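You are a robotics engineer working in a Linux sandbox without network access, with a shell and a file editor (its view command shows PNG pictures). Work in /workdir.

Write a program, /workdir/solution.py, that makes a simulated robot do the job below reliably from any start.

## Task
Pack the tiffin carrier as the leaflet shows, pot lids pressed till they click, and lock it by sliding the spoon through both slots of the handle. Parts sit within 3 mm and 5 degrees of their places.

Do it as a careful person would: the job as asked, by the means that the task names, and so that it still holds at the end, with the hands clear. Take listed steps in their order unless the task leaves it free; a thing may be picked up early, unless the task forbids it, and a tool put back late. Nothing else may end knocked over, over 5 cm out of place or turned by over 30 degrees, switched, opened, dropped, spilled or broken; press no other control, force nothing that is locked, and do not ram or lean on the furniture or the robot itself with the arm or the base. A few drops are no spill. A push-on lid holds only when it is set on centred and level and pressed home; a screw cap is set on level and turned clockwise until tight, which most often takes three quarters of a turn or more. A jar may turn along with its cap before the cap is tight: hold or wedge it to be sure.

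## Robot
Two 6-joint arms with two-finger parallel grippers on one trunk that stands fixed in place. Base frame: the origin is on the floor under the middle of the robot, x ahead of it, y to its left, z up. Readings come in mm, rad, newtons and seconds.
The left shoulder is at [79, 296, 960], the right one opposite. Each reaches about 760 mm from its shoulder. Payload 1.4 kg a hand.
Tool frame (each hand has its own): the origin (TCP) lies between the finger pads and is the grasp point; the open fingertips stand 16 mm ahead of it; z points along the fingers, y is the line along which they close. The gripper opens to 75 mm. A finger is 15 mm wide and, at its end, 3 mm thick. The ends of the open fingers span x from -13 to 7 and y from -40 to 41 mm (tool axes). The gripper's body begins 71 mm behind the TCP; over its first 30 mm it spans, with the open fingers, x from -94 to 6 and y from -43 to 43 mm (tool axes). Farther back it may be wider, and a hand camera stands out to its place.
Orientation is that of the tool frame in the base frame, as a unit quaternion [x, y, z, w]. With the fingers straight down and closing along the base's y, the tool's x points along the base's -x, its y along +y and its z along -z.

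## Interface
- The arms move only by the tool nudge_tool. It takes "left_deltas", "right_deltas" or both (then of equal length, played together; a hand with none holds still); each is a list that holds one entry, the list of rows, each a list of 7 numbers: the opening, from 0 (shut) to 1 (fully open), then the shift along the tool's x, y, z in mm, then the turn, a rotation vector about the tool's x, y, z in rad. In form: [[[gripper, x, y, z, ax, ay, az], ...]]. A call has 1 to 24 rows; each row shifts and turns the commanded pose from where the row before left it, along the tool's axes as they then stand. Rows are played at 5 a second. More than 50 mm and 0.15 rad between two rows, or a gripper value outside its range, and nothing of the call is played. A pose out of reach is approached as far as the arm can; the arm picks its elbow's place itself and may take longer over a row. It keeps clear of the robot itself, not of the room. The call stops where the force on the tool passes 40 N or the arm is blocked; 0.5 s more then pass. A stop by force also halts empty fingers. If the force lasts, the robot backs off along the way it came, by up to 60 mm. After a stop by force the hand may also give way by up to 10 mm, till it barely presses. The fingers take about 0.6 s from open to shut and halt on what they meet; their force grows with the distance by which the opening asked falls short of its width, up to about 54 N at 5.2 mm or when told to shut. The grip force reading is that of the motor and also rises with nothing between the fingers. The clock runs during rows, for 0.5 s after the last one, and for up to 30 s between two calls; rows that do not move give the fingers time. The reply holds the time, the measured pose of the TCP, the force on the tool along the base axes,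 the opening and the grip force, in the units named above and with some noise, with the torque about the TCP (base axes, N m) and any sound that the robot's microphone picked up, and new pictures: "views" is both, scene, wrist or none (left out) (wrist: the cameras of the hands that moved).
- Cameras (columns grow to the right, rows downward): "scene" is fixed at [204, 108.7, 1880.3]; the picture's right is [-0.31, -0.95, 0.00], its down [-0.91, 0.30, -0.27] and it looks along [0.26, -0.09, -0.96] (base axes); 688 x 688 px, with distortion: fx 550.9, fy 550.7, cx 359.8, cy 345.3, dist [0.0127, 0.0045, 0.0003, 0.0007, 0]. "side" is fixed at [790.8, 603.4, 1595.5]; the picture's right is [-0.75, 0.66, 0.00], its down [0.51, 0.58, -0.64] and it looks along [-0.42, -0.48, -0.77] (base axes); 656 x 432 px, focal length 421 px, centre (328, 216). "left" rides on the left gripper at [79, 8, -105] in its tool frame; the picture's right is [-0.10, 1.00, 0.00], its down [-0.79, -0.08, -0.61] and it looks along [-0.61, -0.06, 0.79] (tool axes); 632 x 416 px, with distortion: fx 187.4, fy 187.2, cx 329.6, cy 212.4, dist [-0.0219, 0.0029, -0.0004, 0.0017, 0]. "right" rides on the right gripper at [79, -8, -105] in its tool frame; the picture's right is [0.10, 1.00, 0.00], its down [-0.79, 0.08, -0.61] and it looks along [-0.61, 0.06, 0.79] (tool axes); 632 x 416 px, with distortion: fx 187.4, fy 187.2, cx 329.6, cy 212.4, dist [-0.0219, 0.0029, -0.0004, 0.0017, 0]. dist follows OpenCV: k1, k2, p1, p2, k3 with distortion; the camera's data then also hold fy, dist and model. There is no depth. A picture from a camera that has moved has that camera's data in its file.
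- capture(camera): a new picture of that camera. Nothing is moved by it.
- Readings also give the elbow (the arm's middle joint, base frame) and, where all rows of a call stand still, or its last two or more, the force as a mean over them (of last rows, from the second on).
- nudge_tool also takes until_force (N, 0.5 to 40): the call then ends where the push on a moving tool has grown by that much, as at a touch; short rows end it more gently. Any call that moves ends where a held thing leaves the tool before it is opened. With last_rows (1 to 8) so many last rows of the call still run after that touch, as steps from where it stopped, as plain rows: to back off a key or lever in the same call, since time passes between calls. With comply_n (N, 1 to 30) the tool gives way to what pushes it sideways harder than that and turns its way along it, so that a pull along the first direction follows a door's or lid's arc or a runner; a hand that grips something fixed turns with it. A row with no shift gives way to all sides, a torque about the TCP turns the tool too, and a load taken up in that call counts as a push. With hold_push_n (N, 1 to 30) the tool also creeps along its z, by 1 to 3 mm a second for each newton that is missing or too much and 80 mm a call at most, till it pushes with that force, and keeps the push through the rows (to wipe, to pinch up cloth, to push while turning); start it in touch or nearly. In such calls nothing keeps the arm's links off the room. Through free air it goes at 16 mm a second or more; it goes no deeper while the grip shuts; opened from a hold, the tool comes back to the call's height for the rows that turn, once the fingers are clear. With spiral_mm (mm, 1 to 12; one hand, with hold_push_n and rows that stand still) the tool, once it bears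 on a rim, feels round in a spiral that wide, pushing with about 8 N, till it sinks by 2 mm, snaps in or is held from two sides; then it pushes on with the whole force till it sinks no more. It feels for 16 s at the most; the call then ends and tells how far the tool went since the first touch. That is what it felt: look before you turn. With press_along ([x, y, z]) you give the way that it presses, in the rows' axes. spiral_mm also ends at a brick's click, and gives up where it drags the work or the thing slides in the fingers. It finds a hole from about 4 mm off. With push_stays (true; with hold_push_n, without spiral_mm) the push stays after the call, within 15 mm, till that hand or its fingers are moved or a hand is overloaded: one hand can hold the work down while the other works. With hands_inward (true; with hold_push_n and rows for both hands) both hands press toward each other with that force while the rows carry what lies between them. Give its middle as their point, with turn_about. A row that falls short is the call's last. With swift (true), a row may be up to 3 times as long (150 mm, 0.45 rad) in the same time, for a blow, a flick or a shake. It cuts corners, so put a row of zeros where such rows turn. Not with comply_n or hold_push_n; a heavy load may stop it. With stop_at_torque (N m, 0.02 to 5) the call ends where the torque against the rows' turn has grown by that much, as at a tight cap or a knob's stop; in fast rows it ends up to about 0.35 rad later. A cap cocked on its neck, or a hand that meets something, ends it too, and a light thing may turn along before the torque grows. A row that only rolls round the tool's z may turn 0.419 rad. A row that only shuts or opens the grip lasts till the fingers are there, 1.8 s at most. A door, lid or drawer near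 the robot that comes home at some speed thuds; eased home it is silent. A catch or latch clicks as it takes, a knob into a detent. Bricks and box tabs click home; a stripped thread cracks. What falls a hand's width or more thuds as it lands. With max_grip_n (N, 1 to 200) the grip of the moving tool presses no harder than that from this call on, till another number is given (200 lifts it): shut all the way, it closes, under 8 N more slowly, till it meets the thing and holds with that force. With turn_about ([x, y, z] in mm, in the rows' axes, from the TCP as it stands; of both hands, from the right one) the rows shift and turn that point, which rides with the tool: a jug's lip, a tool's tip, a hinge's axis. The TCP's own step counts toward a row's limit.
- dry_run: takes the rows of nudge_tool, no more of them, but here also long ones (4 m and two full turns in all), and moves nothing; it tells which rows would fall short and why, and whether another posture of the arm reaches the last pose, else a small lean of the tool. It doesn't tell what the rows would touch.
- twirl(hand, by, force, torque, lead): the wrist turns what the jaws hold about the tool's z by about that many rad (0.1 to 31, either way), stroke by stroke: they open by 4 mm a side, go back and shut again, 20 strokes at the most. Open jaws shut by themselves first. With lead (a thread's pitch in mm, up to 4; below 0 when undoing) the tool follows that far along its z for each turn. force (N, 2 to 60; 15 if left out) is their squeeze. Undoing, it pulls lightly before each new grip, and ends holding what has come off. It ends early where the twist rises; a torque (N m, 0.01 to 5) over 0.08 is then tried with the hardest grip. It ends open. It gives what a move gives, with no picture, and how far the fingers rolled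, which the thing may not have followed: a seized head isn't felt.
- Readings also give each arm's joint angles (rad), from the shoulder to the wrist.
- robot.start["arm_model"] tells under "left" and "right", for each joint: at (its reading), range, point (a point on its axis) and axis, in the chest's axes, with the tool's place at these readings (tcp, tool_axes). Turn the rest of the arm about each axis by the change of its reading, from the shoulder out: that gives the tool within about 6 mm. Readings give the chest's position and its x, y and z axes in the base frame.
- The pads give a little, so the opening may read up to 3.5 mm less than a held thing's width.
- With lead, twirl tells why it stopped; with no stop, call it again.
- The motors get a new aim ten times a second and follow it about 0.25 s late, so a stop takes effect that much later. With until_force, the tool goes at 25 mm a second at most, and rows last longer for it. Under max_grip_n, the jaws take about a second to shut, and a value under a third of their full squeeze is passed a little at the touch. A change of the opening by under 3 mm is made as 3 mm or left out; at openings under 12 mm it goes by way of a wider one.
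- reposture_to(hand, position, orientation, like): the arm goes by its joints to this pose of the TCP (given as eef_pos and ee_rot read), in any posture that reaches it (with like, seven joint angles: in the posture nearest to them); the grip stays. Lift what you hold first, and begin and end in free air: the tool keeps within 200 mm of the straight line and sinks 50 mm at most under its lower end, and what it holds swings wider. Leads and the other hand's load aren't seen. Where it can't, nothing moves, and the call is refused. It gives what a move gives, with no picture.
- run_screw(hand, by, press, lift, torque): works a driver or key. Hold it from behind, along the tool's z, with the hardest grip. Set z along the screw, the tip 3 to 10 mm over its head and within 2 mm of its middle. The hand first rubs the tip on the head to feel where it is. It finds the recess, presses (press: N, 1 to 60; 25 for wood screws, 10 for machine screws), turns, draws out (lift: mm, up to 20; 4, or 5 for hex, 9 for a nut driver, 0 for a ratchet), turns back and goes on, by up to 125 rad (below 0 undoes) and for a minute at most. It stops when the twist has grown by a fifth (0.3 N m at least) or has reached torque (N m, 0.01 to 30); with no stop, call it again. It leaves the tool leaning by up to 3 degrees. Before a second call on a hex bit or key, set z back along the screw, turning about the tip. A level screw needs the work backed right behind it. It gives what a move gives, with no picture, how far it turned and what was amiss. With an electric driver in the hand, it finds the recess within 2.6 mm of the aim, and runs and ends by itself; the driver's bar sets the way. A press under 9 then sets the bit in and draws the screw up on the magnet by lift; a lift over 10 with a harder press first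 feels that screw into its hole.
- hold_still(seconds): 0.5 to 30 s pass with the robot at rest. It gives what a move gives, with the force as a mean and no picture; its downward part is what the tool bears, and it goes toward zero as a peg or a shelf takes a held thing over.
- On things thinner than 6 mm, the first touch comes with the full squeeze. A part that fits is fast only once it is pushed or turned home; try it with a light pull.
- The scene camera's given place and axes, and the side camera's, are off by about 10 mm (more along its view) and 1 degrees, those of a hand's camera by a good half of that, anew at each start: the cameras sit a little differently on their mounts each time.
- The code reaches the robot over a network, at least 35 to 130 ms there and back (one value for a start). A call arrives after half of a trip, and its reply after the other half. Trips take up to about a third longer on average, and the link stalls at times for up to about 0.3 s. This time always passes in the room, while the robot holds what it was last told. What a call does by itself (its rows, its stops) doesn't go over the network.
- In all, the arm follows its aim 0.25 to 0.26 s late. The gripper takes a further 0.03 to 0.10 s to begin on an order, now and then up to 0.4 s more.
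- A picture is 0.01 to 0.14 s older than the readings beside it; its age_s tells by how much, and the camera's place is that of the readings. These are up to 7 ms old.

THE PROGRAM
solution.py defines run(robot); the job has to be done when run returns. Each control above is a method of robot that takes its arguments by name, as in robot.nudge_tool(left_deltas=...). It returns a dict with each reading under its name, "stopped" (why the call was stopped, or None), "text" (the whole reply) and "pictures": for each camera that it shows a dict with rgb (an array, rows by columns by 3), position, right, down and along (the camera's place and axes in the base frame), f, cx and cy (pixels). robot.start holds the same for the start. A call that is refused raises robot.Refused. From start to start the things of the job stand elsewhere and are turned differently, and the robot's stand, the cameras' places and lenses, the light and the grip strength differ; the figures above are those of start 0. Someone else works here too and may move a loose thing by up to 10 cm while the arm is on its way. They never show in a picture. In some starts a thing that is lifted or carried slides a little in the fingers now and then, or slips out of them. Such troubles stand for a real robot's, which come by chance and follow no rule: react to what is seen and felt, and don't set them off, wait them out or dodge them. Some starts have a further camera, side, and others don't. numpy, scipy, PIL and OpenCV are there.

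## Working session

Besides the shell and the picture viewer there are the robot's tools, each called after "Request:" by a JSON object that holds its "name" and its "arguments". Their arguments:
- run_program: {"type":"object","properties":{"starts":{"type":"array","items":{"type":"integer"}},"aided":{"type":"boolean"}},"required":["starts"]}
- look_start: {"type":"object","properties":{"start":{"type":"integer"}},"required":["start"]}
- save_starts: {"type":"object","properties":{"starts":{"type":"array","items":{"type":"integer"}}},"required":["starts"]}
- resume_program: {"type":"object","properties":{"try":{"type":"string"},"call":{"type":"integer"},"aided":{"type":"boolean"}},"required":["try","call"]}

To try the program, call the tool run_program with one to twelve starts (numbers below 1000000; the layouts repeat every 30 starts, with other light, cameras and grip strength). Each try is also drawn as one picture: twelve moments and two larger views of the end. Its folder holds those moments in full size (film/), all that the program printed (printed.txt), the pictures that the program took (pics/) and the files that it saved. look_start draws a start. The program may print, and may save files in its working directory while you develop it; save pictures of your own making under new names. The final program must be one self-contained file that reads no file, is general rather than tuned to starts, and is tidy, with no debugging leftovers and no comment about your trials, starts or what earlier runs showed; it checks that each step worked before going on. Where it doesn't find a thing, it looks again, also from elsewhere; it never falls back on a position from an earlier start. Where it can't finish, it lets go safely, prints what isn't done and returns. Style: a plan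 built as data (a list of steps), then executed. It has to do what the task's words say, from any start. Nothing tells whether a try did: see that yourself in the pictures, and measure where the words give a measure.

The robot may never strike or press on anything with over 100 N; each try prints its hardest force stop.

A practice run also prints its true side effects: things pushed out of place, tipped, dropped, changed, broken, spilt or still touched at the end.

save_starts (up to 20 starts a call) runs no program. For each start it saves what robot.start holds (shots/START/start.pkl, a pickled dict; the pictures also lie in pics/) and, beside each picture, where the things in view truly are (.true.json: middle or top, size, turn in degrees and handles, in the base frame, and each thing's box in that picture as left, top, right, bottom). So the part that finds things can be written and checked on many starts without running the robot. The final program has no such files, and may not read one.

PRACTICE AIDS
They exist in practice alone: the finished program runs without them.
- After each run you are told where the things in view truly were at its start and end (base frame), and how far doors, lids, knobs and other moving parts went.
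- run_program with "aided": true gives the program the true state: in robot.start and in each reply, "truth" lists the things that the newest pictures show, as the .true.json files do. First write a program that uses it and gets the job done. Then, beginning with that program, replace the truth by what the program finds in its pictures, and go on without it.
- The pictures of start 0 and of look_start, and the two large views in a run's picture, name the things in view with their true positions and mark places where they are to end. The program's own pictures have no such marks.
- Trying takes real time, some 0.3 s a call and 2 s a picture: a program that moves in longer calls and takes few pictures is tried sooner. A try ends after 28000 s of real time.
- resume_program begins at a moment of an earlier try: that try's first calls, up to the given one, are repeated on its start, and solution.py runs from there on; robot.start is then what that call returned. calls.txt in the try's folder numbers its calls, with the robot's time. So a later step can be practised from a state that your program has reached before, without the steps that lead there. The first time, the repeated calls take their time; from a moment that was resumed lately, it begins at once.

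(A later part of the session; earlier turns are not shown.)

```bash
cd /workdir && cat src/s1_geometry.py src/s2_parts.py
```

```text
"""Packs the tiffin carrier as its leaflet shows and locks it with the spoon.

Every part is known by its shape. The program finds the parts in its pictures, keeps one estimate of
where they, the hands and the cameras truly are, and works through PLAN step by step. Lengths are in mm.
"""
from dataclasses import dataclass, field
from itertools import product

import cv2
import numpy as np
from scipy.sparse.csgraph import dijkstra
from scipy.spatial.transform import Rotation

# ---------------------------------------------------------------- geometry

X, Y, Z = np.eye(3)


def pose(place=(0, 0, 0), axes=None):
    result = np.eye(4)
    result[:3, 3] = place
    if axes is not None:
        result[:3, :3] = axes
    return result


def shift(x=0.0, y=0.0, z=0.0):
    return pose((x, y, z))


def turn(axis, degrees):
    return from_vector(np.r_[0, 0, 0, axis * np.radians(degrees)])


def from_vector(six):
    """The pose of a shift and a rotation vector."""
    return pose(six[:3], cv2.Rodrigues(np.array(six[3:], float))[0])


def to_vector(frame):
    return np.r_[frame[:3, 3], Rotation.from_matrix(frame[:3, :3]).as_rotvec()]


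def inverse(frame):
    return np.linalg.inv(frame)


def carry(frame, points):
    """Points given in a frame (or in each of a stack of frames), expressed in its parent."""
    points = np.asarray(points, float)
    origin = frame[..., None, :3, 3] if points.ndim > 1 else frame[..., :3, 3]
    return points @ np.swapaxes(frame[..., :3, :3], -1, -2) + origin


def moved(frame, offset):
    """The frame, shifted along its parent's axes."""
    return pose(offset) @ frame


def unit(vectors):
    vectors = np.asarray(vectors, float)
    return vectors / np.maximum(np.linalg.norm(vectors, axis=-1, keepdims=True), 1e-12)


def dot(a, b):
    return (a * b).sum(-1)


def yaw_of(frame):
    return np.degrees(np.arctan2(frame[1, 0] - frame[0, 1], frame[0, 0] + frame[1, 1]))


def tilt_of(frame):
    return np.degrees(np.arccos(np.clip(frame[2, 2], -1, 1)))


def apart(a, b):
    """The distance and the angle in degrees between two poses."""
    six = to_vector(inverse(a) @ b)
    return np.linalg.norm(six[:3]), np.degrees(np.linalg.norm(six[3:]))


def between(a, b, step, degrees):
    """Even steps on the straight way from pose a (left out) to pose b."""
    distance, angle = apart(a, b)
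    count = int(max(1, np.ceil(distance / step), np.ceil(angle / degrees)))
    six = np.outer(np.arange(1, count + 1) / count, to_vector(inverse(a) @ b))
    steps = np.tile(np.eye(4), (count, 1, 1))
    steps[:, :3, :3], steps[:, :3, 3] = Rotation.from_rotvec(six[:, 3:]).as_matrix(), six[:, :3]
    return a @ steps


def adjoint(frame):
    """Maps a small motion in the frame's own axes to a twist about the world's origin."""
    result = np.zeros((6, 6))
    result[:3, :3] = result[3:, 3:] = frame[:3, :3]
    result[:3, 3:] = np.cross(frame[:3, 3], frame[:3, :3].T).T
    return result


def pointing(heading, pitch, roll=0.0):
    """A tool that points down, leaned forward by pitch and sideways by roll, then turned to a heading."""
    return turn(Z, heading) @ turn(X, roll) @ turn(Y, 180 - pitch)


# ---------------------------------------------------------------- shapes

@dataclass
class Solid:
    """A box (half sizes) or a tube along z (inner radius, outer radius, half height), padded all round."""
    frame: np.ndarray
    is_tube: bool
    size: np.ndarray
    padding: float = 0.0

    def placed(self, frame):
        return Solid(frame @ self.frame, self.is_tube, self.size, self.padding)

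    def half_extent(self):
        return (self.size[[1, 1, 2]] if self.is_tube else self.size) + self.padding

    def distance(self, points):
        """How far points lie outside of the solid (negative inside)."""
        local = (points - self.frame[:3, 3]) @ self.frame[:3, :3]
        if self.is_tube:
            inner, outer, half = self.size
            radius = np.hypot(local[:, 0], local[:, 1])
            across = np.maximum(radius - outer, inner - radius) if inner else radius - outer
            beyond = np.c_[across, np.abs(local[:, 2]) - half]
        else:
            beyond = np.abs(local) - self.size
        return np.linalg.norm(np.maximum(beyond, 0), axis=1) + np.minimum(beyond.max(1), 0) - self.padding

    def hides(self, eye, points):
        """Which points lie behind the solid, seen from the eye."""
        start = (eye - self.frame[:3, 3]) @ self.frame[:3, :3]
        way = (points - eye) @ self.frame[:3, :3] + 1e-9
        half = np.maximum(self.size + 0.68 * self.padding - 0.25, 0.05)
        ends = (np.stack([-half, half])[:, None] - start) / way
        enter, leave = np.maximum(ends.min(0), 0), np.minimum(ends.max(0), 1)
        if not self.is_tube:
            return enter.max(1) < leave.min(1)

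        def crossings(radius):
            a, b = dot(way[:, :2], way[:, :2]), way[:, :2] @ start[:2]
            root = np.sqrt(np.maximum(b * b - a * (start[:2] @ start[:2] - radius ** 2), 0))
            return (-b - root) / a, (-b + root) / a

        first, last = crossings(half[1])
        enter, leave = np.maximum(enter[:, 2], first), np.minimum(leave[:, 2], last)
        first, last = crossings(self.size[0] + 0.25 if self.size[0] else 0)
        return (enter < leave) & ~((enter >= first) & (leave <= last))

    def balls(self):
        """Points with radii that stand for the solid when it is carried past other things."""
        def spread(half):
            return np.linspace(-half, half, int(np.ceil(half / 5)) + 1)

        if self.is_tube:
            radius, angles = self.size[1], np.linspace(0, 2 * np.pi, int(self.size[1] * 0.6) + 2)[1:]
            points = [(radius * np.cos(a), radius * np.sin(a), z) for a in angles for z in spread(self.size[2])]
        else:
            points = list(product(*map(spread, self.size)))
        return np.c_[carry(self.frame, points), np.full(len(points), self.padding)]


def hidden_by(solids, eye, points):
    """Which of the points lie behind one of the solids."""
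    hidden = np.zeros(len(points), bool)
    length = np.linalg.norm(points - eye, axis=1)
    sight = (points - eye) / length[:, None]
    for solid in solids:
        way, reach = solid.frame[:3, 3] - eye, np.linalg.norm(solid.half_extent())
        along = sight @ way
        near = np.flatnonzero((way @ way - along ** 2 < reach ** 2) & (along < length + reach) & ~hidden)
        if len(near):
            hidden[near] = solid.hides(eye, points[near])
    return hidden


class Shape:
    """The edges and colours by which a thing shows in pictures, and the solids that it fills."""

    SPACING = 2.5

    def __init__(self):
        self.points = np.zeros((0, 3))
        self.spans = np.zeros((0, 3))
        self.rods = []
        self.globes = []
        self.solids = []
        self.colour = None
        self.spots = np.zeros((0, 3))

    def path(self, corners, closed=False, spacing=SPACING):
        corners = np.asarray(corners, float)
        if closed:
            corners = np.r_[corners, corners[:1]]
        for a, b in zip(corners[:-1], corners[1:]):
            count = max(1, round(np.linalg.norm(b - a) / spacing))
            self.points = np.r_[self.points, a + np.outer((np.arange(count) + 0.5) / count, b - a)]
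            self.spans = np.r_[self.spans, np.tile((b - a) / count, (count, 1))]

    def circle(self, frame, radius, stretch=1.0):
        count = max(16, round(2 * np.pi * radius / self.SPACING))
        angle = (np.arange(count) + 0.5) * 2 * np.pi / count
        cos, sin, scale = np.cos(angle), np.sin(angle), [radius * stretch, radius, 0]
        self.points = np.r_[self.points, carry(frame, np.c_[cos, sin, cos] * scale)]
        self.spans = np.r_[self.spans, np.c_[-sin, cos, cos] * scale * 2 * np.pi / count @ frame[:3, :3].T]

    def rectangle(self, frame, half_x, half_y, spacing=SPACING):
        corners = np.array([[-1, -1, 0], [1, -1, 0], [1, 1, 0], [-1, 1, 0]]) * [half_x, half_y, 0]
        self.path(carry(frame, corners), closed=True, spacing=spacing)

    def rod(self, a, b, radius):
        self.rods.append((np.array(a, float), np.array(b, float), radius))

    def box(self, low, high, frame=np.eye(4)):
        low, high = np.array(low, float), np.array(high, float)
        self.solids.append(Solid(frame @ pose((low + high) / 2), False, np.abs(high - low) / 2))

    def tube(self, inner, outer, low, high, frame=np.eye(4), padding=0.0):
        size = np.array([inner, outer, (high - low) / 2])
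        self.solids.append(Solid(frame @ shift(z=(low + high) / 2), True, size, padding))

    def paint(self, colour, spots):
        self.colour, self.spots = colour, np.asarray(spots, float)

    def outline(self, eye):
        """Edge points and the stretch of edge that each stands for, as seen from a place."""
        points, spans = [self.points], [self.spans]
        for a, b, radius in self.rods:
            axis = unit(b - a)
            out = eye - a - axis * ((eye - a) @ axis)
            if np.linalg.norm(out) < 1.05 * radius:
                continue
            cos = radius / np.linalg.norm(out)
            count = max(1, round(np.linalg.norm(b - a) / self.SPACING))
            middle = a + np.outer((np.arange(count) + 0.5) / count, b - a)
            for sin in np.sqrt(1 - cos ** 2) * np.array([-1, 1]):
                points.append(middle + radius * (cos * unit(out) + sin * np.cross(axis, unit(out))))
                spans.append(np.tile((b - a) / count, (count, 1)))
        for centre, radii in self.globes:
            out = (eye - centre) / radii
            cos = min(0.9, 1 / np.linalg.norm(out))
            sin = np.sqrt(1 - cos ** 2)
            u = unit(np.cross(out, [0.31, 0.83, 0.02]))
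            v = np.cross(unit(out), u)
            angle = np.arange(48)[:, None] * np.pi / 24
            points.append(centre + radii * (cos * unit(out) + sin * (np.cos(angle) * u + np.sin(angle) * v)))
            spans.append(radii * sin * np.pi / 24 * (np.cos(angle) * v - np.sin(angle) * u))
        return np.concatenate(points), np.concatenate(spans)


def ring(radius, z, count=12):
    angle = (np.arange(count) + 0.5) * 2 * np.pi / count
    return np.c_[radius * np.cos(angle), radius * np.sin(angle), np.full(count, z)]


# ---------------------------------------------------------------- the parts
# Each part's origin is the middle of its underside; y runs from strap to strap.

HALF_TURNS = (np.eye(4), turn(Z, 180))
ALONG_Y = turn(X, -90)
TIN_RADIUS, TIN_BORE, TIN_HEIGHT, TIN_FLOOR, TIN_PITCH = 66.0, 63.0, 56.0, 3.0, 50.0
FRAME_FLOOR, STRAP_INSIDE, STRAP_OUTSIDE, STRAP_TOP = 3.0, 66.6, 68.9, 210.0
SEATS = [turn(Z, angle) @ shift(34.0, 0, TIN_FLOOR) for angle in (0, 120, 240)]


def frame_shape():
    shape = Shape()
    shape.circle(shift(z=7.5), TIN_RADIUS)
    shape.circle(shift(z=7.5), TIN_BORE)
    shape.tube(0, TIN_BORE, 0, FRAME_FLOOR)
    shape.tube(TIN_BORE, TIN_RADIUS, 0, 7.5)
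    for side in HALF_TURNS:
        for y in STRAP_INSIDE, STRAP_OUTSIDE:
            half = np.array([[13, y, 10], [13, y, 199], [8.6, y, STRAP_TOP]])
            shape.path(carry(side, np.r_[half, half[::-1] * [-1, 1, 1]]))
            shape.rectangle(side @ shift(0, y, 183) @ ALONG_Y, 7, 3.5)
        shape.box((-13, STRAP_INSIDE, 0), (13, STRAP_OUTSIDE, 200), side)
        shape.box((-9, STRAP_INSIDE, 200), (9, STRAP_OUTSIDE, STRAP_TOP), side)
    shape.paint("steel", np.r_[ring(8, FRAME_FLOOR), ring(45, FRAME_FLOOR)])
    return shape


def tin_shape(colour):
    shape = Shape()
    for radius, z in (TIN_RADIUS, TIN_HEIGHT), (TIN_BORE, TIN_HEIGHT), (TIN_RADIUS, 33.5), (TIN_RADIUS, 12):
        shape.circle(shift(z=z), radius)
    shape.rod((0, 0, 12), (0, 0, 54), TIN_RADIUS)
    shape.tube(TIN_BORE, TIN_RADIUS, 6, TIN_HEIGHT)
    shape.tube(0, 61, 0, TIN_FLOOR)
    shape.tube(58, 62, TIN_FLOOR, 7)
    for side in HALF_TURNS:
        for x, y, z in (17.5, 76, 50), (15, 73.2, 50), (17.5, 76, 42):
            shape.path(carry(side, [(-x, 65, z), (-x, y, z), (x, y, z), (x, 65, z)]), spacing=1.8)
        shape.box((-17.5, 73.2, 42), (17.5, 76, 50), side)
        shape.box((-17.5, 65, 42), (-15, 76, 50), side)
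        shape.box((15, 65, 42), (17.5, 76, 50), side)
    if colour == "red":
        for seat in SEATS:
            shape.circle(seat @ shift(z=2), 22.2)
    if colour == "yellow":
        for x in -51, -17, 17, 51:
            shape.box((x - 1.2, -28, TIN_FLOOR), (x + 1.2, 28, 10))
    shape.paint(colour, ring(TIN_RADIUS, 23, 24))
    return shape


def pot_shape():
    shape = Shape()
    shape.circle(shift(z=35), 20)
    shape.circle(shift(z=35), 18.2)
    shape.rod((0, 0, 3), (0, 0, 34), 20)
    shape.tube(18.2, 20, 0, 35)
    shape.tube(0, 18.2, 0, 29.4)
    shape.paint("chutney", ring(9, 29.5))
    return shape


def pot_lid_shape():
    shape = Shape()
    shape.circle(shift(z=11), 22.7)
    shape.circle(shift(z=0.3), 22.7)
    shape.tube(0, 22.7, 0, 11)
    shape.paint("blue", ring(13, 11))
    return shape


def divider_shape():
    shape = Shape()
    for angle in 45, -45:
        blade = turn(Z, angle)
        shape.rectangle(blade @ shift(z=36), 60, 1.3)
        shape.box((-60, -1.3, 0), (60, 1.3, 36), blade)
        for x in -60, 60:
            shape.path(carry(blade, [(x, 0, 1), (x, 0, 35)]))
    return shape


def laddoo_shape(colour):
    shape = Shape()
    shape.globes.append((np.array([0, 0, 17.7]), np.array([19, 19, 17.7])))
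    shape.tube(0, 0.7, 17.7, 17.7, padding=18)
    shape.paint(colour, ring(10, 32.5))
    return shape


def roll_shape():
    shape = Shape()
    shape.rod((0, -32, 10.3), (0, 32, 10.3), 10.5)
    for y in -35.5, 35.5:
        shape.circle(shift(0, y, 10.3) @ ALONG_Y, 9.5)
    shape.tube(0, 9.5, -35, 35, shift(z=10.3) @ ALONG_Y, padding=1)
    shape.paint("white", [(0, y, 20.8) for y in range(-28, 29, 7)])
    return shape


def lid_shape():
    shape = Shape()
    shape.circle(shift(z=8), TIN_RADIUS)
    shape.circle(shift(z=24), 14.2)
    shape.tube(0, TIN_RADIUS, 5.5, 8)
    shape.tube(0, 61, 0, 5.5)
    shape.tube(0, 14.2, 8, 24)
    shape.paint("black", ring(8, 24))
    return shape


def handle_shape():
    shape = Shape()
    shape.rod((0, -37, 70.3), (0, 37, 70.3), 8.5)
    shape.tube(0, 8.5, -38, 38, shift(z=70.3) @ ALONG_Y)
    for side in HALF_TURNS:
        shape.circle(side @ shift(0, 38, 70.3) @ ALONG_Y, 8.5)
        shape.rectangle(side @ shift(0, 68.8, 43), 17.5, 6.2)
        shape.rectangle(side @ shift(0, 75, 13.5) @ ALONG_Y, 8.5, 4.5)
        for x, y in product((-17.5, 17.5), (62.6, 75)):
            shape.path(carry(side, [(x, y, 1), (x, y, 42)]))
        shape.box((-17.5, 62.6, 0), (17.5, 75, 43), side)
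        shape.box((-2.5, 38, 68), (2.5, 66, 73), side)
        shape.box((-2.5, 64, 43), (2.5, 71, 70), side)
    shape.paint("black", [(0, y, 78.8) for y in range(-32, 33, 8)])
    return shape


def spoon_shape():
    """Its origin lies under the middle of the shank, with the bowl toward -y."""
    shape = Shape()
    half = np.array([[5.1, -61, 2.5], [5.1, 101, 2.5], [0.5, 113, 2.5]])
    shape.path(np.r_[half, half[::-1] * [-1, 1, 1]])
    shape.circle(shift(0, -88, 4), 25, stretch=17 / 25)
    shape.box((-5.1, -64, 0), (5.1, 104, 2.5))
    shape.box((-2, 104, 0), (2, 113, 2.5))
    for y in -80, -96:
        shape.tube(0, 16, -4, 3.5, shift(y=y))
    shape.paint("steel", [(0, y, 3.6) for y in range(-100, 100, 8)])
    return shape


def leaflet_shape():
    shape = Shape()
    sheet = shift(z=5) @ turn(Y, -60) @ shift(150.5)
    shape.rectangle(sheet, 150.5, 210.5, spacing=7)
    shape.box((-150.5, -210.5, -3), (150.5, 210.5, 0), sheet)
    shape.paint("white", carry(sheet, list(product((-147, -140), range(-200, 201, 50), [0]))))
    return shape


# ---------------------------------------------------------------- the gripper, in its tool frame

# Cuts through a finger: z, x of its back edge, its thickness. Its front edge is straight.
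FINGER = np.array([[16, -3, 2.8], [14, -5, 3.1], [8, -11.7, 4.2], [0, -19.8, 5.5], [-10, -28.1, 7.2],
                   [-22, -38, 12], [-34, -51, 17], [-44, -68, 21], [-52, -94, 24.1], [-63, -94, 24.1]])
FINGER_FRONT = 7.0
PALM = np.array(list(product((-94, 8), (-46, 46), (-62, -88))), float)
MOTOR = np.array(list(product((-70, -15), (-29, 29), (-88, -130))), float)
CAMERA_BALLS = np.array([(x, 0, -120, 7) for x in range(-10, 81, 10)] + [(90, 0, -113, 27)], float)


def finger_cuts(gap):
    """The corners of the cuts through both fingers, as (finger, cut, corner, xyz)."""
    cuts = np.array([list(product((back, FINGER_FRONT), (gap / 2, gap / 2 + thickness), [z]))
                     for z, back, thickness in FINGER])
    return np.array([cuts, cuts * [1, -1, 1]])


def gripper_balls(gap):
    """Points with radii that cover the fingers, the palm, the motor and the camera."""
    balls = []
    for z in np.r_[16:-28:-4, -28:-64:-7]:
        back, thickness = (np.interp(-z, -FINGER[:, 0], FINGER[:, column]) for column in (1, 2))
        radius = thickness / 2
        for x in np.linspace(back + 0.7 * radius, FINGER_FRONT - 0.7 * radius, int(-back / (2 + radius)) + 3):
            balls += [(x, side * (gap / 2 + radius), z, radius) for side in (-1, 1)]
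    width = max(46, gap / 2 + 24) - 11
    balls += list(product(np.linspace(-83, -3, 7), np.linspace(-width, width, 6), [-75], [14]))
    balls += [(-84, 0, -96, 16)] + [(-44, 0, z, 30) for z in range(-100, -201, -20)]
    return np.r_[np.array(balls, float), CAMERA_BALLS]


def gripper_shape(gap, side):
    """The edges of the fingers that their own camera sees. The two grippers mirror each other."""
    shape = Shape()
    front = np.c_[np.full(8, 6.9), FINGER[1:9, 2], FINGER[1:9, 0]]
    back = np.c_[FINGER[1:6, 1], (10.4 - FINGER[1:6, 0]) / 22.5, FINGER[1:6, 0]]
    edges = [(sign, edge) for sign in (1, -1) for edge in [front] + [back] * (gap > 40)]
    edges.append((1, np.array([[7.5, 5, -60.9], [7.5, 20, -60.9]])))
    if gap > 60:
        edges += [(1, np.array([[3, 24.15, -61.1], [-14, 24.15, -61.1]])),
                  (-1, np.array([[7.8, -8, -62.9], [7.8, -33, -62.9]])),
                  (-1, np.array([[4.6, -35.1, -64], [4.6, -35.1, -69]]))]
    for sign, edge in edges:
        shape.path((edge + [0, gap / 2, 0]) * [1, -sign * side, 1], spacing=2)
    return shape
```

```bash
cd /workdir && cat src/s3_pictures.py src/s4_arms.py src/s5_belief.py
```

```text
# ---------------------------------------------------------------- pictures

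# Ranges of log(red / green), log(green / blue) and log(brightness / the picture's median).
COLOURS = {
    "blue": ((-2.0, -0.12), (-2.0, -0.2), (-1.5, 2.0)),
    "green": ((-2.0, -0.02), (0.25, 3.0), (-2.0, 2.0)),
    "red": ((0.65, 3.0), (-0.3, 1.0), (-1.5, 2.0)),
    "yellow": ((0.0, 0.5), (1.0, 4.0), (-1.5, 2.0)),
    "chutney": ((0.55, 2.0), (0.1, 1.2), (-1.0, 2.0)),
    "orange": ((0.25, 0.8), (0.75, 3.0), (-0.3, 2.0)),
    "white": ((-0.12, 0.2), (-0.12, 0.28), (0.1, 2.0)),
    "steel": ((-0.12, 0.2), (-0.12, 0.28), (-0.6, 2.0)),
    "black": ((-0.2, 0.3), (-0.25, 0.35), (-4.0, -0.25)),
}
DIRECTIONS = 8


def blurred(image, sigma):
    return cv2.GaussianBlur(image, (0, 0), sigma)


def direction_of(normals):
    return np.round(np.arctan2(normals[..., 1], normals[..., 0]) * DIRECTIONS / np.pi).astype(int) % DIRECTIONS


def edge_maps(tone):
    """For each direction of the normal, a map of how clearly an edge runs through each pixel."""
    dx, dy = (cv2.Sobel(tone, cv2.CV_32F, *order, scale=1 / 8) for order in ((1, 0), (0, 1)))
    xx, yy, xy = (np.einsum("ijc,ijc->ij", a, b) for a, b in ((dx, dx), (dy, dy), (dx, dy)))
    power = np.hypot(xx - yy, 2 * xy)
    angle = 0.5 * np.arctan2(2 * xy, xx - yy)
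    rows, columns = np.indices(power.shape, np.float32)
    clear = power / (power + 25)
    for step in -1, 1:
        clear *= power >= cv2.remap(power, columns + step * np.cos(angle), rows + step * np.sin(angle), cv2.INTER_LINEAR)
    return np.array([clear * np.maximum(2.5 * np.cos(2 * (angle - k * np.pi / DIRECTIONS)) - 1.5, 0)
                     for k in range(DIRECTIONS)], np.float32)


def spread_out(maps, sigma):
    """Edge maps that reach about sigma pixels, and in which mere clutter counts for nothing."""
    return np.array([(blurred(m, sigma) - blurred(m, 3 * sigma)) * 3.7 * sigma for m in maps])


class Picture:
    """One camera's picture with its lens. `pose` is where the camera is taken to be."""

    def __init__(self, data):
        rgb = np.asarray(data["rgb"])[..., :3].astype(np.float32)
        self.height, self.width = rgb.shape[:2]
        self.focal = np.array([data["f"], data.get("fy", data["f"])], float)
        self.centre = np.array([data["cx"], data["cy"]], float) - 0.5
        self.dist = np.array(data.get("dist", np.zeros(5)), float)
        u, _, v = np.linalg.svd(np.array([data["right"], data["down"], data["along"]], float).T)
        self.pose = pose(data["position"], u @ v)
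        self.tone = blurred(np.sqrt((rgb + 12) * 160), 0.6)
        red, green, blue = np.moveaxis(np.log(blurred(rgb, 0.7) + 6), 2, 0)
        bright = np.maximum(red, np.maximum(green, blue))
        self.hues = np.dstack([red - green, green - blue, bright - np.median(bright)])
        self.free = np.ones(rgb.shape[:2], np.float32)
        self.maps = {}

    def project(self, points):
        """Pixels of points in the world."""
        local = (points - self.pose[:3, 3]) @ self.pose[:3, :3]
        depth = np.maximum(local[..., 2], 1e-3)
        x, y = local[..., 0] / depth, local[..., 1] / depth
        k1, k2, p1, p2, k3 = self.dist
        r = np.minimum(x * x + y * y, 6.0)
        scale = 1 + r * (k1 + r * (k2 + r * k3))
        return np.stack([x * scale + 2 * p1 * x * y + p2 * (r + 2 * x * x),
                         y * scale + 2 * p2 * x * y + p1 * (r + 2 * y * y)], -1) * self.focal + self.centre

    def flow(self, points):
        """How the pixels of points move under a small twist of the points, as (point, 2, 6)."""
        pixels = self.project(points)
        slopes = np.stack([(self.project(points + 0.01 * axis) - pixels) * 100 for axis in (X, Y, Z)], -1)
        return np.concatenate([slopes, np.cross(points[:, None], slopes)], -1)

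    def sample(self, image, pixels):
        flat = np.clip(pixels.reshape(-1, 2), -99, 9999).astype(np.float32)
        padded = np.resize(flat, (len(flat) // 256 + 1, 256, 2))
        values = cv2.remap(image, padded, None, cv2.INTER_LINEAR, borderMode=cv2.BORDER_REPLICATE)
        return values.reshape((-1,) + image.shape[2:])[:len(flat)].reshape(pixels.shape[:-1] + image.shape[2:])

    def block_out(self, hulls):
        """Marks the picture's border and what convex bodies cover as showing nothing else."""
        covered = np.pad(np.zeros((self.height - 2, self.width - 2), np.uint8), 1, constant_values=1)
        for corners in hulls:
            cv2.fillConvexPoly(covered, cv2.convexHull(np.round(self.project(corners)).astype(np.int32)), 1)
        self.free = 1 - cv2.dilate(covered, np.ones((5, 5))).astype(np.float32)

    def shows(self, points):
        return self.sample(self.free, self.project(points)) > 0.5

    def likeness(self, colour, pixels):
        """How well the picture has that colour at the pixels, from 0 to 1."""
        low, high = np.array(COLOURS[colour], np.float32).T
        hues = self.sample(self.hues, pixels)
        return np.clip(0.5 + np.minimum(hues - low, high - hues).min(-1) / 0.16, 0, 1)

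    def edge_score(self, pixels, normals, sigma):
        """How near the pixels lie to edges that have these normals."""
        if sigma not in self.maps:
            if None not in self.maps:
                self.maps[None] = edge_maps(self.tone)
            self.maps[sigma] = spread_out(self.maps[None], sigma)
        columns = np.clip(np.round(pixels[..., 0]).astype(int), 0, self.width - 1)
        rows = np.clip(np.round(pixels[..., 1]).astype(int), 0, self.height - 1)
        return self.maps[sigma][direction_of(normals), rows, columns]

    def edges_across(self, pixels, normals, reach):
        """Offsets of the edges that cross each normal within reach, and how clear each is (0 to 1)."""
        steps = np.arange(-reach - 1.0, reach + 1.01, 0.5)
        along = normals[:, ::-1] * [1, -1]
        grid = (pixels[:, None, None] + steps[None, :, None, None] * normals[:, None, None]
                + np.array([-1.7, 0, 1.7])[None, None, :, None] * along[:, None, None])
        tone = self.sample(self.tone, grid)
        slope = tone[:, 2:] - tone[:, :-2]
        size = np.linalg.norm(slope[:, :, 0] + slope[:, :, 1] + slope[:, :, 2], axis=-1) / 3
        clear = np.maximum(size - 0.4 * np.linalg.norm(slope[:, :, 0] - slope[:, :, 2], axis=-1), 0)[:, 1:-1]
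        before, at, after = size[:, :-2], size[:, 1:-1], size[:, 2:]
        peak = (at > before) & (at >= after)
        offsets = steps[2:-2] + peak * 0.25 * (after - before) / np.maximum(2 * at - before - after, 1e-6)
        return offsets, peak * clear ** 2 / (clear ** 2 + 25) * (0.5 + 0.5 * clear / (clear + 15))


# ---------------------------------------------------------------- the arms' kinematics

class Linkage:
    """Closed-form kinematics of an arm: a turning base, three links in one plane and a two-axis wrist."""

    def __init__(self, model, chest):
        joints = np.linalg.norm(model["axis"], axis=1) > 0.5
        points, axes = np.array(model["point"])[joints] + chest, unit(np.array(model["axis"])[joints])
        tool = pose(np.array(model["tcp"]) + chest, Rotation.from_matrix(np.array(model["tool_axes"]).T).as_matrix())
        centre = points[5] + axes[5] * ((points[4] - points[5]) @ axes[5])
        self.wrist = carry(inverse(tool), centre)
        self.base = np.r_[points[0, :2], points[1, 2]]
        self.lengths = np.linalg.norm(np.diff([self.base, *points[1:4], centre], axis=0), axis=1)
        angles, _, own_axes = self.posture(tool)
        signs = np.sign(dot(axes, own_axes))
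        travel = (np.array(model["range"]) - np.array(model["at"])[:, None])[joints]
        self.limits = np.sort(angles[:, None] + signs[:, None] * travel, axis=1)

    def posture(self, tool):
        """Angles, points and axes of the six joints for a pose of the tool, or for a stack of poses."""
        offset, upper, fore, last = self.lengths
        centre, x, z = carry(tool, self.wrist), tool[..., :3, 0], tool[..., :3, 2]
        out = unit((centre - self.base) * [1, 1, 0])
        side = np.cross(Z, out)
        link = unit(z - side * dot(z, side)[..., None])
        bend_axis = np.cross(link, side)
        shoulder, wrist = self.base + offset * out, centre - last * link
        reach, rise = dot(wrist - shoulder, out), (wrist - shoulder)[..., 2]
        span = np.hypot(reach, rise)
        first = np.arctan2(rise, reach) + np.arccos(np.clip((upper ** 2 + span ** 2 - fore ** 2) / (2 * upper * span), -1, 1))
        second = np.arctan2(rise - upper * np.sin(first), reach - upper * np.cos(first))
        third = np.arctan2(dot(link, out), -link[..., 2]) - np.pi / 2
        elbow = shoulder + upper * (np.cos(first)[..., None] * out + np.sin(first)[..., None] * Z)
        angles = [np.arctan2(out[..., 1], out[..., 0]), -first, first - second, second - third,
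                  np.arcsin(np.clip(dot(z, side), -1, 1)), np.arctan2(dot(np.cross(x, bend_axis), z), -dot(x, bend_axis))]
        return (np.stack(angles, -1), np.stack([self.base + 0 * out, shoulder, elbow, wrist, centre, centre], -2),
                np.stack([Z + 0 * out, side, side, side, bend_axis, z], -2))

    def room(self, tool):
        """How many degrees a pose leaves to the nearest limit; negative where it can't be reached."""
        angles, points, _ = self.posture(tool)
        spare = np.degrees(np.minimum(angles - self.limits[:, 0], self.limits[:, 1] - angles))
        span = np.linalg.norm(points[..., 3, :] - points[..., 1, :], axis=-1)
        stretch = (self.lengths[1] + self.lengths[2] - span - 4) / 2
        fold = (np.linalg.norm((points[..., 3, :] - self.base)[..., :2], axis=-1) - 130) / 2
        return np.minimum(np.minimum(spare[..., [0, 1, 3, 5]].min(-1), spare[..., 4] - 12), np.minimum(stretch, fold))

    def balls(self, tools):
        """Points with radii that cover the wrist's motors and the forearm, for a stack of poses."""
        _, points, axes = self.posture(tools)
        elbow, wrist, centre = points[:, 2], points[:, 3], points[:, 4]
        balls = [(centre + 40 * axes[:, 4], 38), (centre + 62 * axes[:, 4], 38), (wrist, 48)]
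        balls += [(wrist + part * (elbow - wrist), 40) for part in (0.15, 0.3, 0.45, 0.6)]
        return np.stack([np.c_[place, np.full(len(place), radius)] for place, radius in balls], 1)

    # How far the arm may differ from its readings: base shift and tilt, joint zeros, sag, link lengths.
    ERROR_SIZES = np.r_[10, 5, 5, 0.003, 0.003, 0.012, 0.015, 0.02, 0.04, 0.03, 0.03, 0.012, 0.012, 0.04, 0.04, 2, 2]

    def error_modes(self, tool):
        """What each kind of error does to the wrist's centre, as small motions in the tool's axes."""
        _, points, axes = self.posture(tool)
        turns = np.c_[np.cross(axes, points[5] - points), axes]
        weight = carry(tool, self.wrist + 60 * Z)
        levers = dot(axes, np.cross(weight - points, -Z))[1:5, None] / 300
        modes = np.r_[np.eye(6)[:3], np.c_[np.cross([X, Y], points[5] - self.base), [X, Y]], turns,
                      turns[1:5] * levers, np.c_[unit(np.diff(points[1:4], axis=0)), np.zeros((2, 3))]]
        return np.r_[tool[:3, :3].T @ modes[:, :3].T, tool[:3, :3].T @ modes[:, 3:].T]


# ---------------------------------------------------------------- where things truly are

def doubt(across, up, tilt, yaw):
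    """Standard deviations of a pose, from mm and degrees."""
    return np.r_[across, across, up, np.radians([tilt, tilt, yaw])]


class Belief:
    """The joint uncertainty of all estimated poses (a Kalman filter's covariance)."""

    def __init__(self):
        self.covariance = np.zeros((0, 0))
        self.nodes = []

    def enter(self, node, sizes):
        start = len(self.covariance)
        self.covariance = np.pad(self.covariance, (0, len(sizes)))
        self.nodes.append(node)
        node.slot = slice(start, start + len(sizes))
        self.loosen(node, sizes)

    def loosen(self, node, sizes, keep=1.0):
        """Keeps that share of a node's error and adds a fresh one."""
        self.covariance[node.slot] *= keep
        self.covariance[:, node.slot] *= keep
        self.covariance[node.slot, node.slot] += np.diag(np.square(sizes))

    def correct(self, change):
        for node in self.nodes:
            node.correct(change[node.slot])

    def jacobian(self, node):
        """How a node twists in the world with each of the estimated numbers."""
        result = np.zeros((6, len(self.covariance)))
        while node is not None:
            result[:, node.slot] = node.twists()
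            node = node.parent
        return result


class Node:
    """A frame whose pose in its parent is estimated."""

    def __init__(self, belief, parent, local, sizes):
        self.parent, self.local = parent, local
        belief.enter(self, sizes)

    @property
    def pose(self):
        return self.local if self.parent is None else self.parent.pose @ self.local

    def twists(self):
        return adjoint(self.pose)

    def correct(self, change):
        self.local = self.local @ from_vector(change)

    def rides_on(self, other):
        return self is other or (self.parent is not None and self.parent.rides_on(other))


class Flange(Node):
    """Where an arm's tool stands, going by its reading and by the errors learned of that arm."""

    def __init__(self, belief, linkage, reading):
        self.linkage, self.errors = linkage, np.zeros(len(linkage.ERROR_SIZES))
        super().__init__(belief, None, reading, linkage.ERROR_SIZES)
        self.read(reading)

    def read(self, reading):
        self.reading, self.modes = reading, self.linkage.error_modes(reading)
        self.correct(0)

    def offset(self, modes):
        centre = pose(self.linkage.wrist)
        return centre @ from_vector(modes @ self.errors) @ inverse(centre)

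    def correct(self, change):
        self.errors = self.errors + change
        self.local = self.reading @ self.offset(self.modes)

    def twists(self):
        return adjoint(self.reading @ pose(self.linkage.wrist)) @ self.modes

    def reading_for(self, target):
        """The reading at which the tool truly stands at the target."""
        reading = target @ inverse(self.offset(self.modes))
        for _ in range(2):
            reading = target @ inverse(self.offset(self.linkage.error_modes(reading)))
        return reading


class Body(Node):
    """A node with a shape. After a look, `seen` is the length of its edges in view, `support` how well they fit."""

    def __init__(self, belief, parent, local, sizes, shape):
        super().__init__(belief, parent, local, sizes)
        self.shape, self.seen, self.support, self.colour = shape, 0.0, 0.0, None

    def solids(self):
        frame = self.pose
        return [solid.placed(frame) for solid in self.shape.solids]


class Sighting:
    """Brings the belief into line with the edges in one picture."""

    EDGE_WEIGHT = 0.35
    LEAST_SUPPORT = 0.3

    def __init__(self, belief, picture, camera, bodies, fingers=None):
        self.belief, self.picture, self.camera = belief, picture, camera
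        self.bodies, self.fingers = bodies + [fingers] * (fingers is not None), fingers
        self.change = np.zeros(len(belief.covariance))
        self.random = np.random.default_rng(0)
        self.edges = {}

    def apply(self, change):
        self.belief.correct(change)
        self.change += change
        self.picture.pose = self.camera.pose

    def pick_edges(self):
        """Keeps, of each body, the edge points that the camera can see."""
        self.picture.pose = self.camera.pose
        eye = self.picture.pose[:3, 3]
        solids = [solid for body in self.bodies for solid in body.solids()]
        outlines = [body.shape.outline(carry(inverse(body.pose), eye)) for body in self.bodies]
        owner = np.concatenate([np.full(len(points), k) for k, (points, _) in enumerate(outlines)])
        points = np.concatenate([carry(body.pose, points) for body, (points, _) in zip(self.bodies, outlines)])
        shown = self.picture.shows(points) | np.array([body is self.fingers for body in self.bodies])[owner]
        shown[shown] = ~hidden_by(solids, eye, points[shown])
        self.edges = {body: (points[shown[owner == k]], spans[shown[owner == k]])
                      for k, (body, (points, spans)) in enumerate(zip(self.bodies, outlines))
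                      if shown[owner == k].sum() >= 6}
        return solids

    def linearise(self, body):
        """Pixels, normals and weights of a body's edge points, their flow, and the twist that drives it."""
        points, spans = self.edges[body]
        frame = body.pose
        points = carry(frame, points)
        flow = self.picture.flow(points)
        tangents = np.einsum("nij,nj->ni", flow[..., :3], spans @ frame[:3, :3].T)
        weights = np.minimum(np.linalg.norm(tangents, axis=1) / 3, 1)
        twist = self.belief.jacobian(body) - self.belief.jacobian(self.camera)
        return self.picture.project(points), unit(tangents[:, ::-1] * [1, -1]), weights, flow, twist

    def search(self, bodies, covariance):
        """Tries many poses of the bodies within their doubt and moves to the best. Returns the doubt left."""
        parts = [self.linearise(body) for body in bodies if body in self.edges]
        if not parts:
            return covariance
        pixels, normals, weights = (np.concatenate([part[k] for part in parts]) for k in range(3))
        slopes = np.concatenate([flow @ twist for *_, flow, twist in parts])
        chosen = np.searchsorted(np.cumsum(weights), np.linspace(0.01, 0.999, 300) * weights.sum())
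        pixels, normals, slopes = pixels[chosen], normals[chosen], slopes[chosen]
        flat = slopes.reshape(2 * len(chosen), -1)
        values, vectors = np.linalg.eigh(covariance)
        root = vectors * np.sqrt(np.maximum(values, 0))
        _, sizes, ways = np.linalg.svd(flat @ root, full_matrices=False)
        modes, sizes = root @ ways[:6].T, sizes[:6] / np.sqrt(len(chosen)) + 1e-6
        if sizes[0] < 0.7:
            return covariance
        moves, best, width = (flat @ modes).T, np.zeros((1, 6)), np.full(6, 1.4)
        for sigma in [s for s in (8, 4, 2) if s < sizes[0]] + [1, 1]:
            tries = best[self.random.integers(len(best), size=1500)] + self.random.normal(size=(1500, 6)) * width
            tries[:len(best)], tries[-1] = best, 0
            scores = self.picture.edge_score(pixels + (tries @ moves).reshape(len(tries), -1, 2), normals, sigma)
            merit = scores.mean(1) - dot(tries, tries) * 0.15 / (weights.sum() + 10)
            best, width = tries[np.argsort(-merit)[:20]], np.minimum(0.7, 0.5 * sigma / sizes)
        self.apply(modes @ best[0])
        return covariance - (modes * (sizes ** 2 / (sizes ** 2 + 0.1))) @ modes.T

    def refine(self, bodies, sigmas):
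        """Draws the bodies' edges to the nearest ones in the picture. Returns the covariance after that."""
        prior = posterior = self.belief.covariance
        bodies = [body for body in bodies if body in self.edges]
        for sigma in sigmas if bodies else ():
            information, pull = np.zeros_like(prior), np.zeros(len(prior))
            for body in bodies:
                pixels, normals, weights, flow, twist = self.linearise(body)
                offsets, clear = self.picture.edges_across(pixels, normals, int(2.5 * sigma + 1))
                near = clear * np.exp(-0.5 * (offsets / sigma) ** 2)
                total = near.sum(1)
                trust = weights * np.minimum(total, 1) * total / (total + 0.15)
                body.seen, body.support = 3 * weights.sum(), trust.sum() / weights.sum()
                slopes = np.einsum("ni,nij->nj", normals, flow)
                trusted = slopes.T * trust * self.EDGE_WEIGHT
                information += twist.T @ (trusted @ slopes) @ twist
                pull += twist.T @ (trusted @ (dot(near, offsets) / np.maximum(total, 1e-9)))
            posterior = np.linalg.solve(np.eye(len(prior)) + prior @ information, prior)
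            self.apply(posterior @ (pull + information @ self.change) - self.change)
        return (posterior + posterior.T) / 2

    def judge_colours(self, solids):
        for body in self.bodies:
            spots = carry(body.pose, body.shape.spots)
            spots = spots[self.picture.shows(spots) & ~hidden_by(solids, self.picture.pose[:3, 3], spots)]
            enough = len(spots) >= 3
            body.colour = self.picture.likeness(body.shape.colour, self.picture.project(spots)).mean() if enough else None

    def run(self, groups):
        """Each group of bodies is first searched for as one. Bodies that don't fit are left as they were."""
        for body in self.bodies:
            body.seen = body.support = 0.0
        left = self.belief.covariance
        self.pick_edges()
        for group in groups:
            left = self.search(group, left)
        self.pick_edges()
        for body in sorted(self.edges, key=lambda body: -len(self.edges[body][0])):
            left = self.search([body], left)
        self.refine(self.bodies, (1.3, 1.0))
        solids = self.pick_edges()
        self.refine(self.bodies, (0.9, 0.7, 0.7))
        self.judge_colours(solids)
        fitting = [body for body in self.edges if body.support > self.LEAST_SUPPORT]
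        if fitting:
            self.belief.covariance = self.refine(fitting, (0.7, 0.7, 0.7))
        else:
            self.apply(-self.change.copy())
```

```bash
cd /workdir && cat explib.py kin.py dev.py | head -220; cat solution.py | tail -30; ls v | head -50
```

```text
import pickle
DOWN=np.diag([-1.,1.,-1.])
def ori(yaw=0,pitch=0,roll=0):
    # degrees. yaw about base z; pitch>0: fingers point forward at yaw 0
    return Rot.from_euler('z',yaw,degrees=True).as_matrix()@Rot.from_euler('y',-pitch,degrees=True).as_matrix()@Rot.from_euler('x',roll,degrees=True).as_matrix()@DOWN
class X:
    def __init__(s,robot):
        s.r=robot; s.last=robot.start; s.log=[]; s.cmd={}; s.g={}; s.K={}; s.q={}
        for h in('left','right'):
            s.K[h]=Kin(robot.start['arm_model'][h],np.array([0,0,960.]))
            s.cmd[h]=s.pose(h); s.g[h]=1.0; s.q[h]=s.K[h].at.copy()
        s.log.append(('start',None,robot.start,dict(s.cmd),dict(s.q)))
    def pose(s,h):
        return np.array(s.last[h+'_eef_pos'],float),Rot.from_quat(s.last[h+'_ee_rot']).as_matrix()
    def sync(s,h):
        s.cmd[h]=s.pose(h); s.q[h]=s.K[h].ik(*s.cmd[h],s.q[h])[0]
    def rows(s,h,p,R,g,step=40,rs=0.13):
        p0,R0=s.cmd[h]; p=np.array(p,float)
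        rv=Rot.from_matrix(R0.T@R).as_rotvec()
        n=int(max(1,np.ceil(np.linalg.norm(p-p0)/step),np.ceil(np.linalg.norm(rv)/rs)))
        rows=[];Rc=R0;q=s.q[h]
        for i in range(n):
            rows.append([g,*(Rc.T@(p-p0)/n),*(rv/n)]); Rc=Rc@Rot.from_rotvec(rv/n).as_matrix()
            q,m,_=s.K[h].ik(p0+(p-p0)*(i+1)/n,Rc,q)
            if m<0.01: return None,None
        return [[float(v) for v in r] for r in rows],q
    def go(s,h,p=None,R=None,g=None,views=None,tag='',step=40,still=0,**kw):
        if g is not None: s.g[h]=g
        if p is None: p=s.cmd[h][0]
        if R is None: R=s.cmd[h][1]
        rows,q=s.rows(h,p,R,s.g[h],step)
        if rows is None: print('UNREACHABLE',tag,h,p); return
        rows=rows+[[s.g[h],0,0,0,0,0,0]]*still
        while rows:
            a={h+'_deltas':[rows[:24]]}; rows=rows[24:]
            if views and not rows: a['views']=views
            s.last=s.r.nudge_tool(**a,**kw)
        s.cmd[h]=(np.array(p,float),R); s.q[h]=q
        pm,Rm=s.pose(h)
        print(len(s.log),tag,h,'t',s.last['time_s'],'cmd',np.round(p,1),'err',np.round(pm-p,1),'rot',np.round(np.degrees(Rot.from_matrix(Rm@R.T).as_rotvec()),1),'F',s.last[h+'_wrist_force'],'gap',s.last[h+'_finger_gap'],s.last[h+'_finger_force'],s.last['stopped'] or '',[v for k,v in s.last.items() if 'reach' in k or 'sound' in k or 'hear' in k] or '')
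        s.log.append((tag,h,s.last,dict(s.cmd),dict(s.q)))
        if s.last['stopped']: s.sync(h)
        return s.last
    def cap(s,c,tag=''):
        r=s.r.capture(camera=c); s.log.append((tag,None,r,dict(s.cmd),dict(s.q))); return r
    def save(s): pickle.dump(s.log,open('log.pkl','wb'))
import numpy as np
from scipy.spatial.transform import Rotation as Rot
def skew(a): return np.array([[0,-a[2],a[1]],[a[2],0,-a[0]],[-a[1],a[0],0.]])
def rotv(v):
    t=np.linalg.norm(v)
    if t<1e-12: return np.eye(3)
    K=skew(np.asarray(v)/t); return np.eye(3)+np.sin(t)*K+(1-np.cos(t))*K@K
class Kin:
    def __init__(s,m,chest):
        idx=[i for i in range(7) if np.linalg.norm(m['axis'][i])>0.5]
        s.idx=idx
        s.at=np.array(m['at'])[idx]; s.rng=np.array(m['range'])[idx]
        s.pt=np.array(m['point'])[idx]+chest; s.ax=np.array(m['axis'])[idx]; s.ax/=np.linalg.norm(s.ax,axis=1)[:,None]
        s.tcp=np.array(m['tcp'])+chest; s.R=Rot.from_matrix(np.array(m['tool_axes']).T).as_matrix()
    def fk(s,q):
        R=np.eye(3);t=np.zeros(3);P=[];A=[]
        for i in range(6):
            P.append(R@s.pt[i]+t);A.append(R@s.ax[i])
            Q=rotv(s.ax[i]*(q[i]-s.at[i]))
            t=t+R@(s.pt[i]-Q@s.pt[i]);R=R@Q
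        return R@s.tcp+t,R@s.R,np.array(P),np.array(A)
    def ik(s,p,R,q=None):
        q=s.at.copy() if q is None else np.array(q,float)
        for it in range(60):
            pp,RR,P,A=s.fk(q)
            e=np.r_[(p-pp)/200,Rot.from_matrix(R@RR.T).as_rotvec()]
            if np.linalg.norm(e)<1e-4: break
            J=np.r_[np.cross(A,pp-P).T/200,A.T]
            d=np.linalg.solve(J.T@J+1e-3*np.eye(6),J.T@e)
            q=q+d*min(1,0.4/np.abs(d).max())
        ok=np.linalg.norm(e)<2e-3
        m=np.minimum(q-s.rng[:,0],s.rng[:,1]-q)
        return q,(m.min() if ok else -9),m
from geo import *
import pickle
np.set_printoptions(precision=2,suppress=True,linewidth=170)
def world_solids(items):
    return [(T@f,k,s,r) for sh,T in items for f,k,s,r in sh.solids]
def gmask(pic):
    # crude gripper mask
    m=np.zeros((pic.height,pic.width),np.uint8)
    g=cv2.GaussianBlur(pic.rgb,(0,0),1).astype(int)
    dark=(g.max(2)<95)&(g.max(2)-g.min(2)<22)
    P=np.array([[255,170],[425,170],[570,330],[570,416],[140,416],[140,290]],np.int32); cv2.fillPoly(m,[P],1)
    m=(m&dark).astype(np.uint8); m[275:,180:500]=1
    return cv2.dilate(cv2.morphologyEx(m,cv2.MORPH_OPEN,np.ones((3,3))),np.ones((7,7)))>0
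def visible(pic,C,items,mask=None):
    S=world_solids(items); out=[]
    for sh,T in items:
        P,D=sh.outline(carry(inverse(T),C[:3,3])); P=carry(T,P); D=D@T[:3,:3].T
        c=carry(inverse(C),P); ok=pic.shows(c)
        if mask is not None:
            uv=np.round(pic.project(c)).astype(int); ok&=~mask[np.clip(uv[:,1],0,pic.height-1),np.clip(uv[:,0],0,pic.width-1)]
        ok[ok]=~hidden_by(S,C[:3,3],P[ok]); out.append((P[ok],D[ok],ok))
    return out
def lin(pic,C,P,D):
    Ci=inverse(C); c=carry(Ci,P); uv=pic.project(c); t=(pic.project(c+0.01*D@C[:3,:3])-uv)*100
    ln=np.linalg.norm(t,axis=1); n=unit(t[:,::-1]*[1,-1]); nf=n*pic.focal
    a=np.c_[nf/c[:,2:],-(nf*c[:,:2]).sum(1)/c[:,2]**2]@C[:3,:3].T
    return uv,n,np.c_[a,np.cross(P,a)],np.minimum(ln/3,1)
def soft(off,w,sig):
    k=w*np.exp(-0.5*(off/sig)**2); s=k.sum(1); return (k*off).sum(1)/np.maximum(s,1e-9),s/(s+0.15)*np.minimum(s,1)
def fitcam(pic,C,items,mask=None,coarse=True,sigs=(4,4,3,3,2,2,1.5,1.5,1,1,.7,.7,.7),prior=(15,.07)):
    C0=C.copy(); V=visible(pic,C,items,mask); P=np.concatenate([v[0] for v in V]); D=np.concatenate([v[1] for v in V])
    if coarse:
        uv,n,J,w=lin(pic,C,P,D); R=34; off,st=pic.edges_across(uv,n,R); J=-J@adjoint(C)
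        from scipy.ndimage import gaussian_filter1d,maximum_filter1d
        g=np.random.default_rng(0); mu=np.zeros((1,6)); sd=np.array([7,7,7,.04,.04,.04])
        for sg,N in((3,6000),(2.2,3000),(1.5,3000),(1.2,2000),(1,2000)):
            sc=gaussian_filter1d(maximum_filter1d(st,3,axis=1),sg*2,axis=1); sc-=sc.mean(1,keepdims=True); sc*=w[:,None]
            d=mu[g.integers(len(mu),size=N)]+g.normal(size=(N,6))*sd
            k=slice(None,None,max(1,len(J)//700))
            ix=np.clip(np.round((d@J[k].T+R)*2).astype(int),0,sc.shape[1]-1)
            s=sc[k][np.arange(ix.shape[1]),ix].sum(1); mu=d[np.argsort(-s)[:20]]; sd=sd*0.45
        C=C@from_vector(mu[0])
    for i,sg in enumerate(sigs):
        if i in(0,6): V=visible(pic,C,items,mask); P=np.concatenate([v[0] for v in V]); D=np.concatenate([v[1] for v in V])
        uv,n,J,w=lin(pic,C,P,D); off,st=pic.edges_across(uv,n,int(2.5*sg+1)); J=-J@adjoint(C); d=np.zeros(6)
        L=np.diag(np.repeat(1/np.array(prior)**2,3)); e=to_vector(inverse(C0)@C)
        for _ in range(4):
            r,k=soft(off-(J@d)[:,None],st,sg); k=k*w*0.2
            d=d+np.linalg.solve(J.T@(J*k[:,None])+L,J.T@(k*r)-L@(e+d))
        C=C@from_vector(d)
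    return C,k.sum()/(w.sum()*0.2),np.sqrt((k*r*r).sum()/k.sum())
def draw(pic,C,items,s=3,box=None,mask=None):
    x0,y0,x1,y1=box or (0,0,pic.width,pic.height)
    im=cv2.resize(np.ascontiguousarray(pic.rgb[y0:y1,x0:x1]),None,fx=s,fy=s,interpolation=cv2.INTER_CUBIC)
    for P,D,_ in visible(pic,C,items,mask):
        for u in (pic.project(carry(inverse(C),P))-[x0,y0]+.5)*s-.5:
            cv2.circle(im,(int(u[0]*16),int(u[1]*16)),12 if s<5 else 20,(0,255,0),-1,cv2.LINE_AA,4)
    return im
def save(im,n='v/m0.png'): cv2.imwrite(n,im[...,::-1])
def grid(ims,cols):
    h=max(i.shape[0] for i in ims);w=max(i.shape[1] for i in ims); M=np.zeros((h*-(-len(ims)//cols),w*cols,3),np.uint8)
    for k,i in enumerate(ims): M[k//cols*h:k//cols*h+i.shape[0],k%cols*w:k%cols*w+i.shape[1]]=i
    return M
def ortho(pic,C,O,U,V,ru,rv,s=6):
    u,v=np.meshgrid(np.arange(ru[0],ru[1],1/s),np.arange(rv[1],rv[0],-1/s))
    P=np.array(O,float)+u[...,None]*U+v[...,None]*V
    im=cv2.remap(pic.rgb,pic.project(carry(inverse(C),P)).astype(np.float32),None,cv2.INTER_CUBIC)
    st=10 if s>=3 else 50
    for a in range(-(-ru[0]//st)*st,ru[1],st):
        x=int(round((a-ru[0])*s)); cv2.putText(im,str(a),(x+2,10),0,.35,(0,255,255))
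        for b in range(-(-rv[0]//st)*st,rv[1],st):
            y=int(round((rv[1]-b)*s)); cv2.drawMarker(im,(x,y),(0,255,0),cv2.MARKER_CROSS,4)
            if a==-(-ru[0]//st)*st: cv2.putText(im,str(b),(0,y-2),0,.35,(0,255,255))
    return im
            if views and not rows: a['views']=views
            s.last=s.r.nudge_tool(**a,**kw)
        s.cmd[h]=(np.array(p,float),R); s.q[h]=q
        pm,Rm=s.pose(h)
        print(len(s.log),tag,h,'t',s.last['time_s'],'cmd',np.round(p,1),'err',np.round(pm-p,1),'rot',np.round(np.degrees(Rot.from_matrix(Rm@R.T).as_rotvec()),1),'F',s.last[h+'_wrist_force'],'gap',s.last[h+'_finger_gap'],s.last[h+'_finger_force'],s.last['stopped'] or '',[v for k,v in s.last.items() if 'reach' in k or 'sound' in k or 'hear' in k] or '')
        s.log.append((tag,h,s.last,dict(s.cmd),dict(s.q)))
        if s.last['stopped']: s.sync(h)
        return s.last
    def cap(s,c,tag=''):
        r=s.r.capture(camera=c); s.log.append((tag,None,r,dict(s.cmd),dict(s.q))); return r
    def save(s): pickle.dump(s.log,open('log.pkl','wb'))
def run(robot):
    x=X(robot); W='wrist'
    import builtins; pr=builtins.print; f=open('out.txt','w'); builtins.print=lambda *a,**k: pr(*a,file=f,flush=True)
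    x.go('right',[250,-400,1010],ori(-20)); x.go('left',[250,400,1010],ori(20))
    x.go('right',[450,-230,1010],ori(0,30))
    x.go('right',[600,-215,990],ori(0,60),views=W,still=1)
    x.go('right',[620,-215,930],ori(0,60),views=W,still=1)
    x.go('right',[590,-215,870],ori(0,50),views=W,still=1)
    x.go('right',[600,-215,1030],ori(0,60))
    x.go('right',[660,-200,1030],ori(15,65),views=W,still=1)
    x.go('right',[640,-60,1070],ori(15,65),views=W,still=1)
    x.go('right',[450,-230,1070],ori(0,40))
    x.go('right',[250,-400,1010],ori(-20))
    x.go('left',[450,130,1010],ori(0,30))
    x.go('left',[610,100,960],ori(-15,55),views=W,still=1)
    x.go('left',[640,80,1020],ori(-20,65),views=W,still=1)
    x.go('left',[680,30,1060],ori(-20,70),views=W,still=1)
    builtins.print=pr
    x.save()
a.png
b.png
c.png
leaflet.png
m0.png
m1.png
m2.png
```

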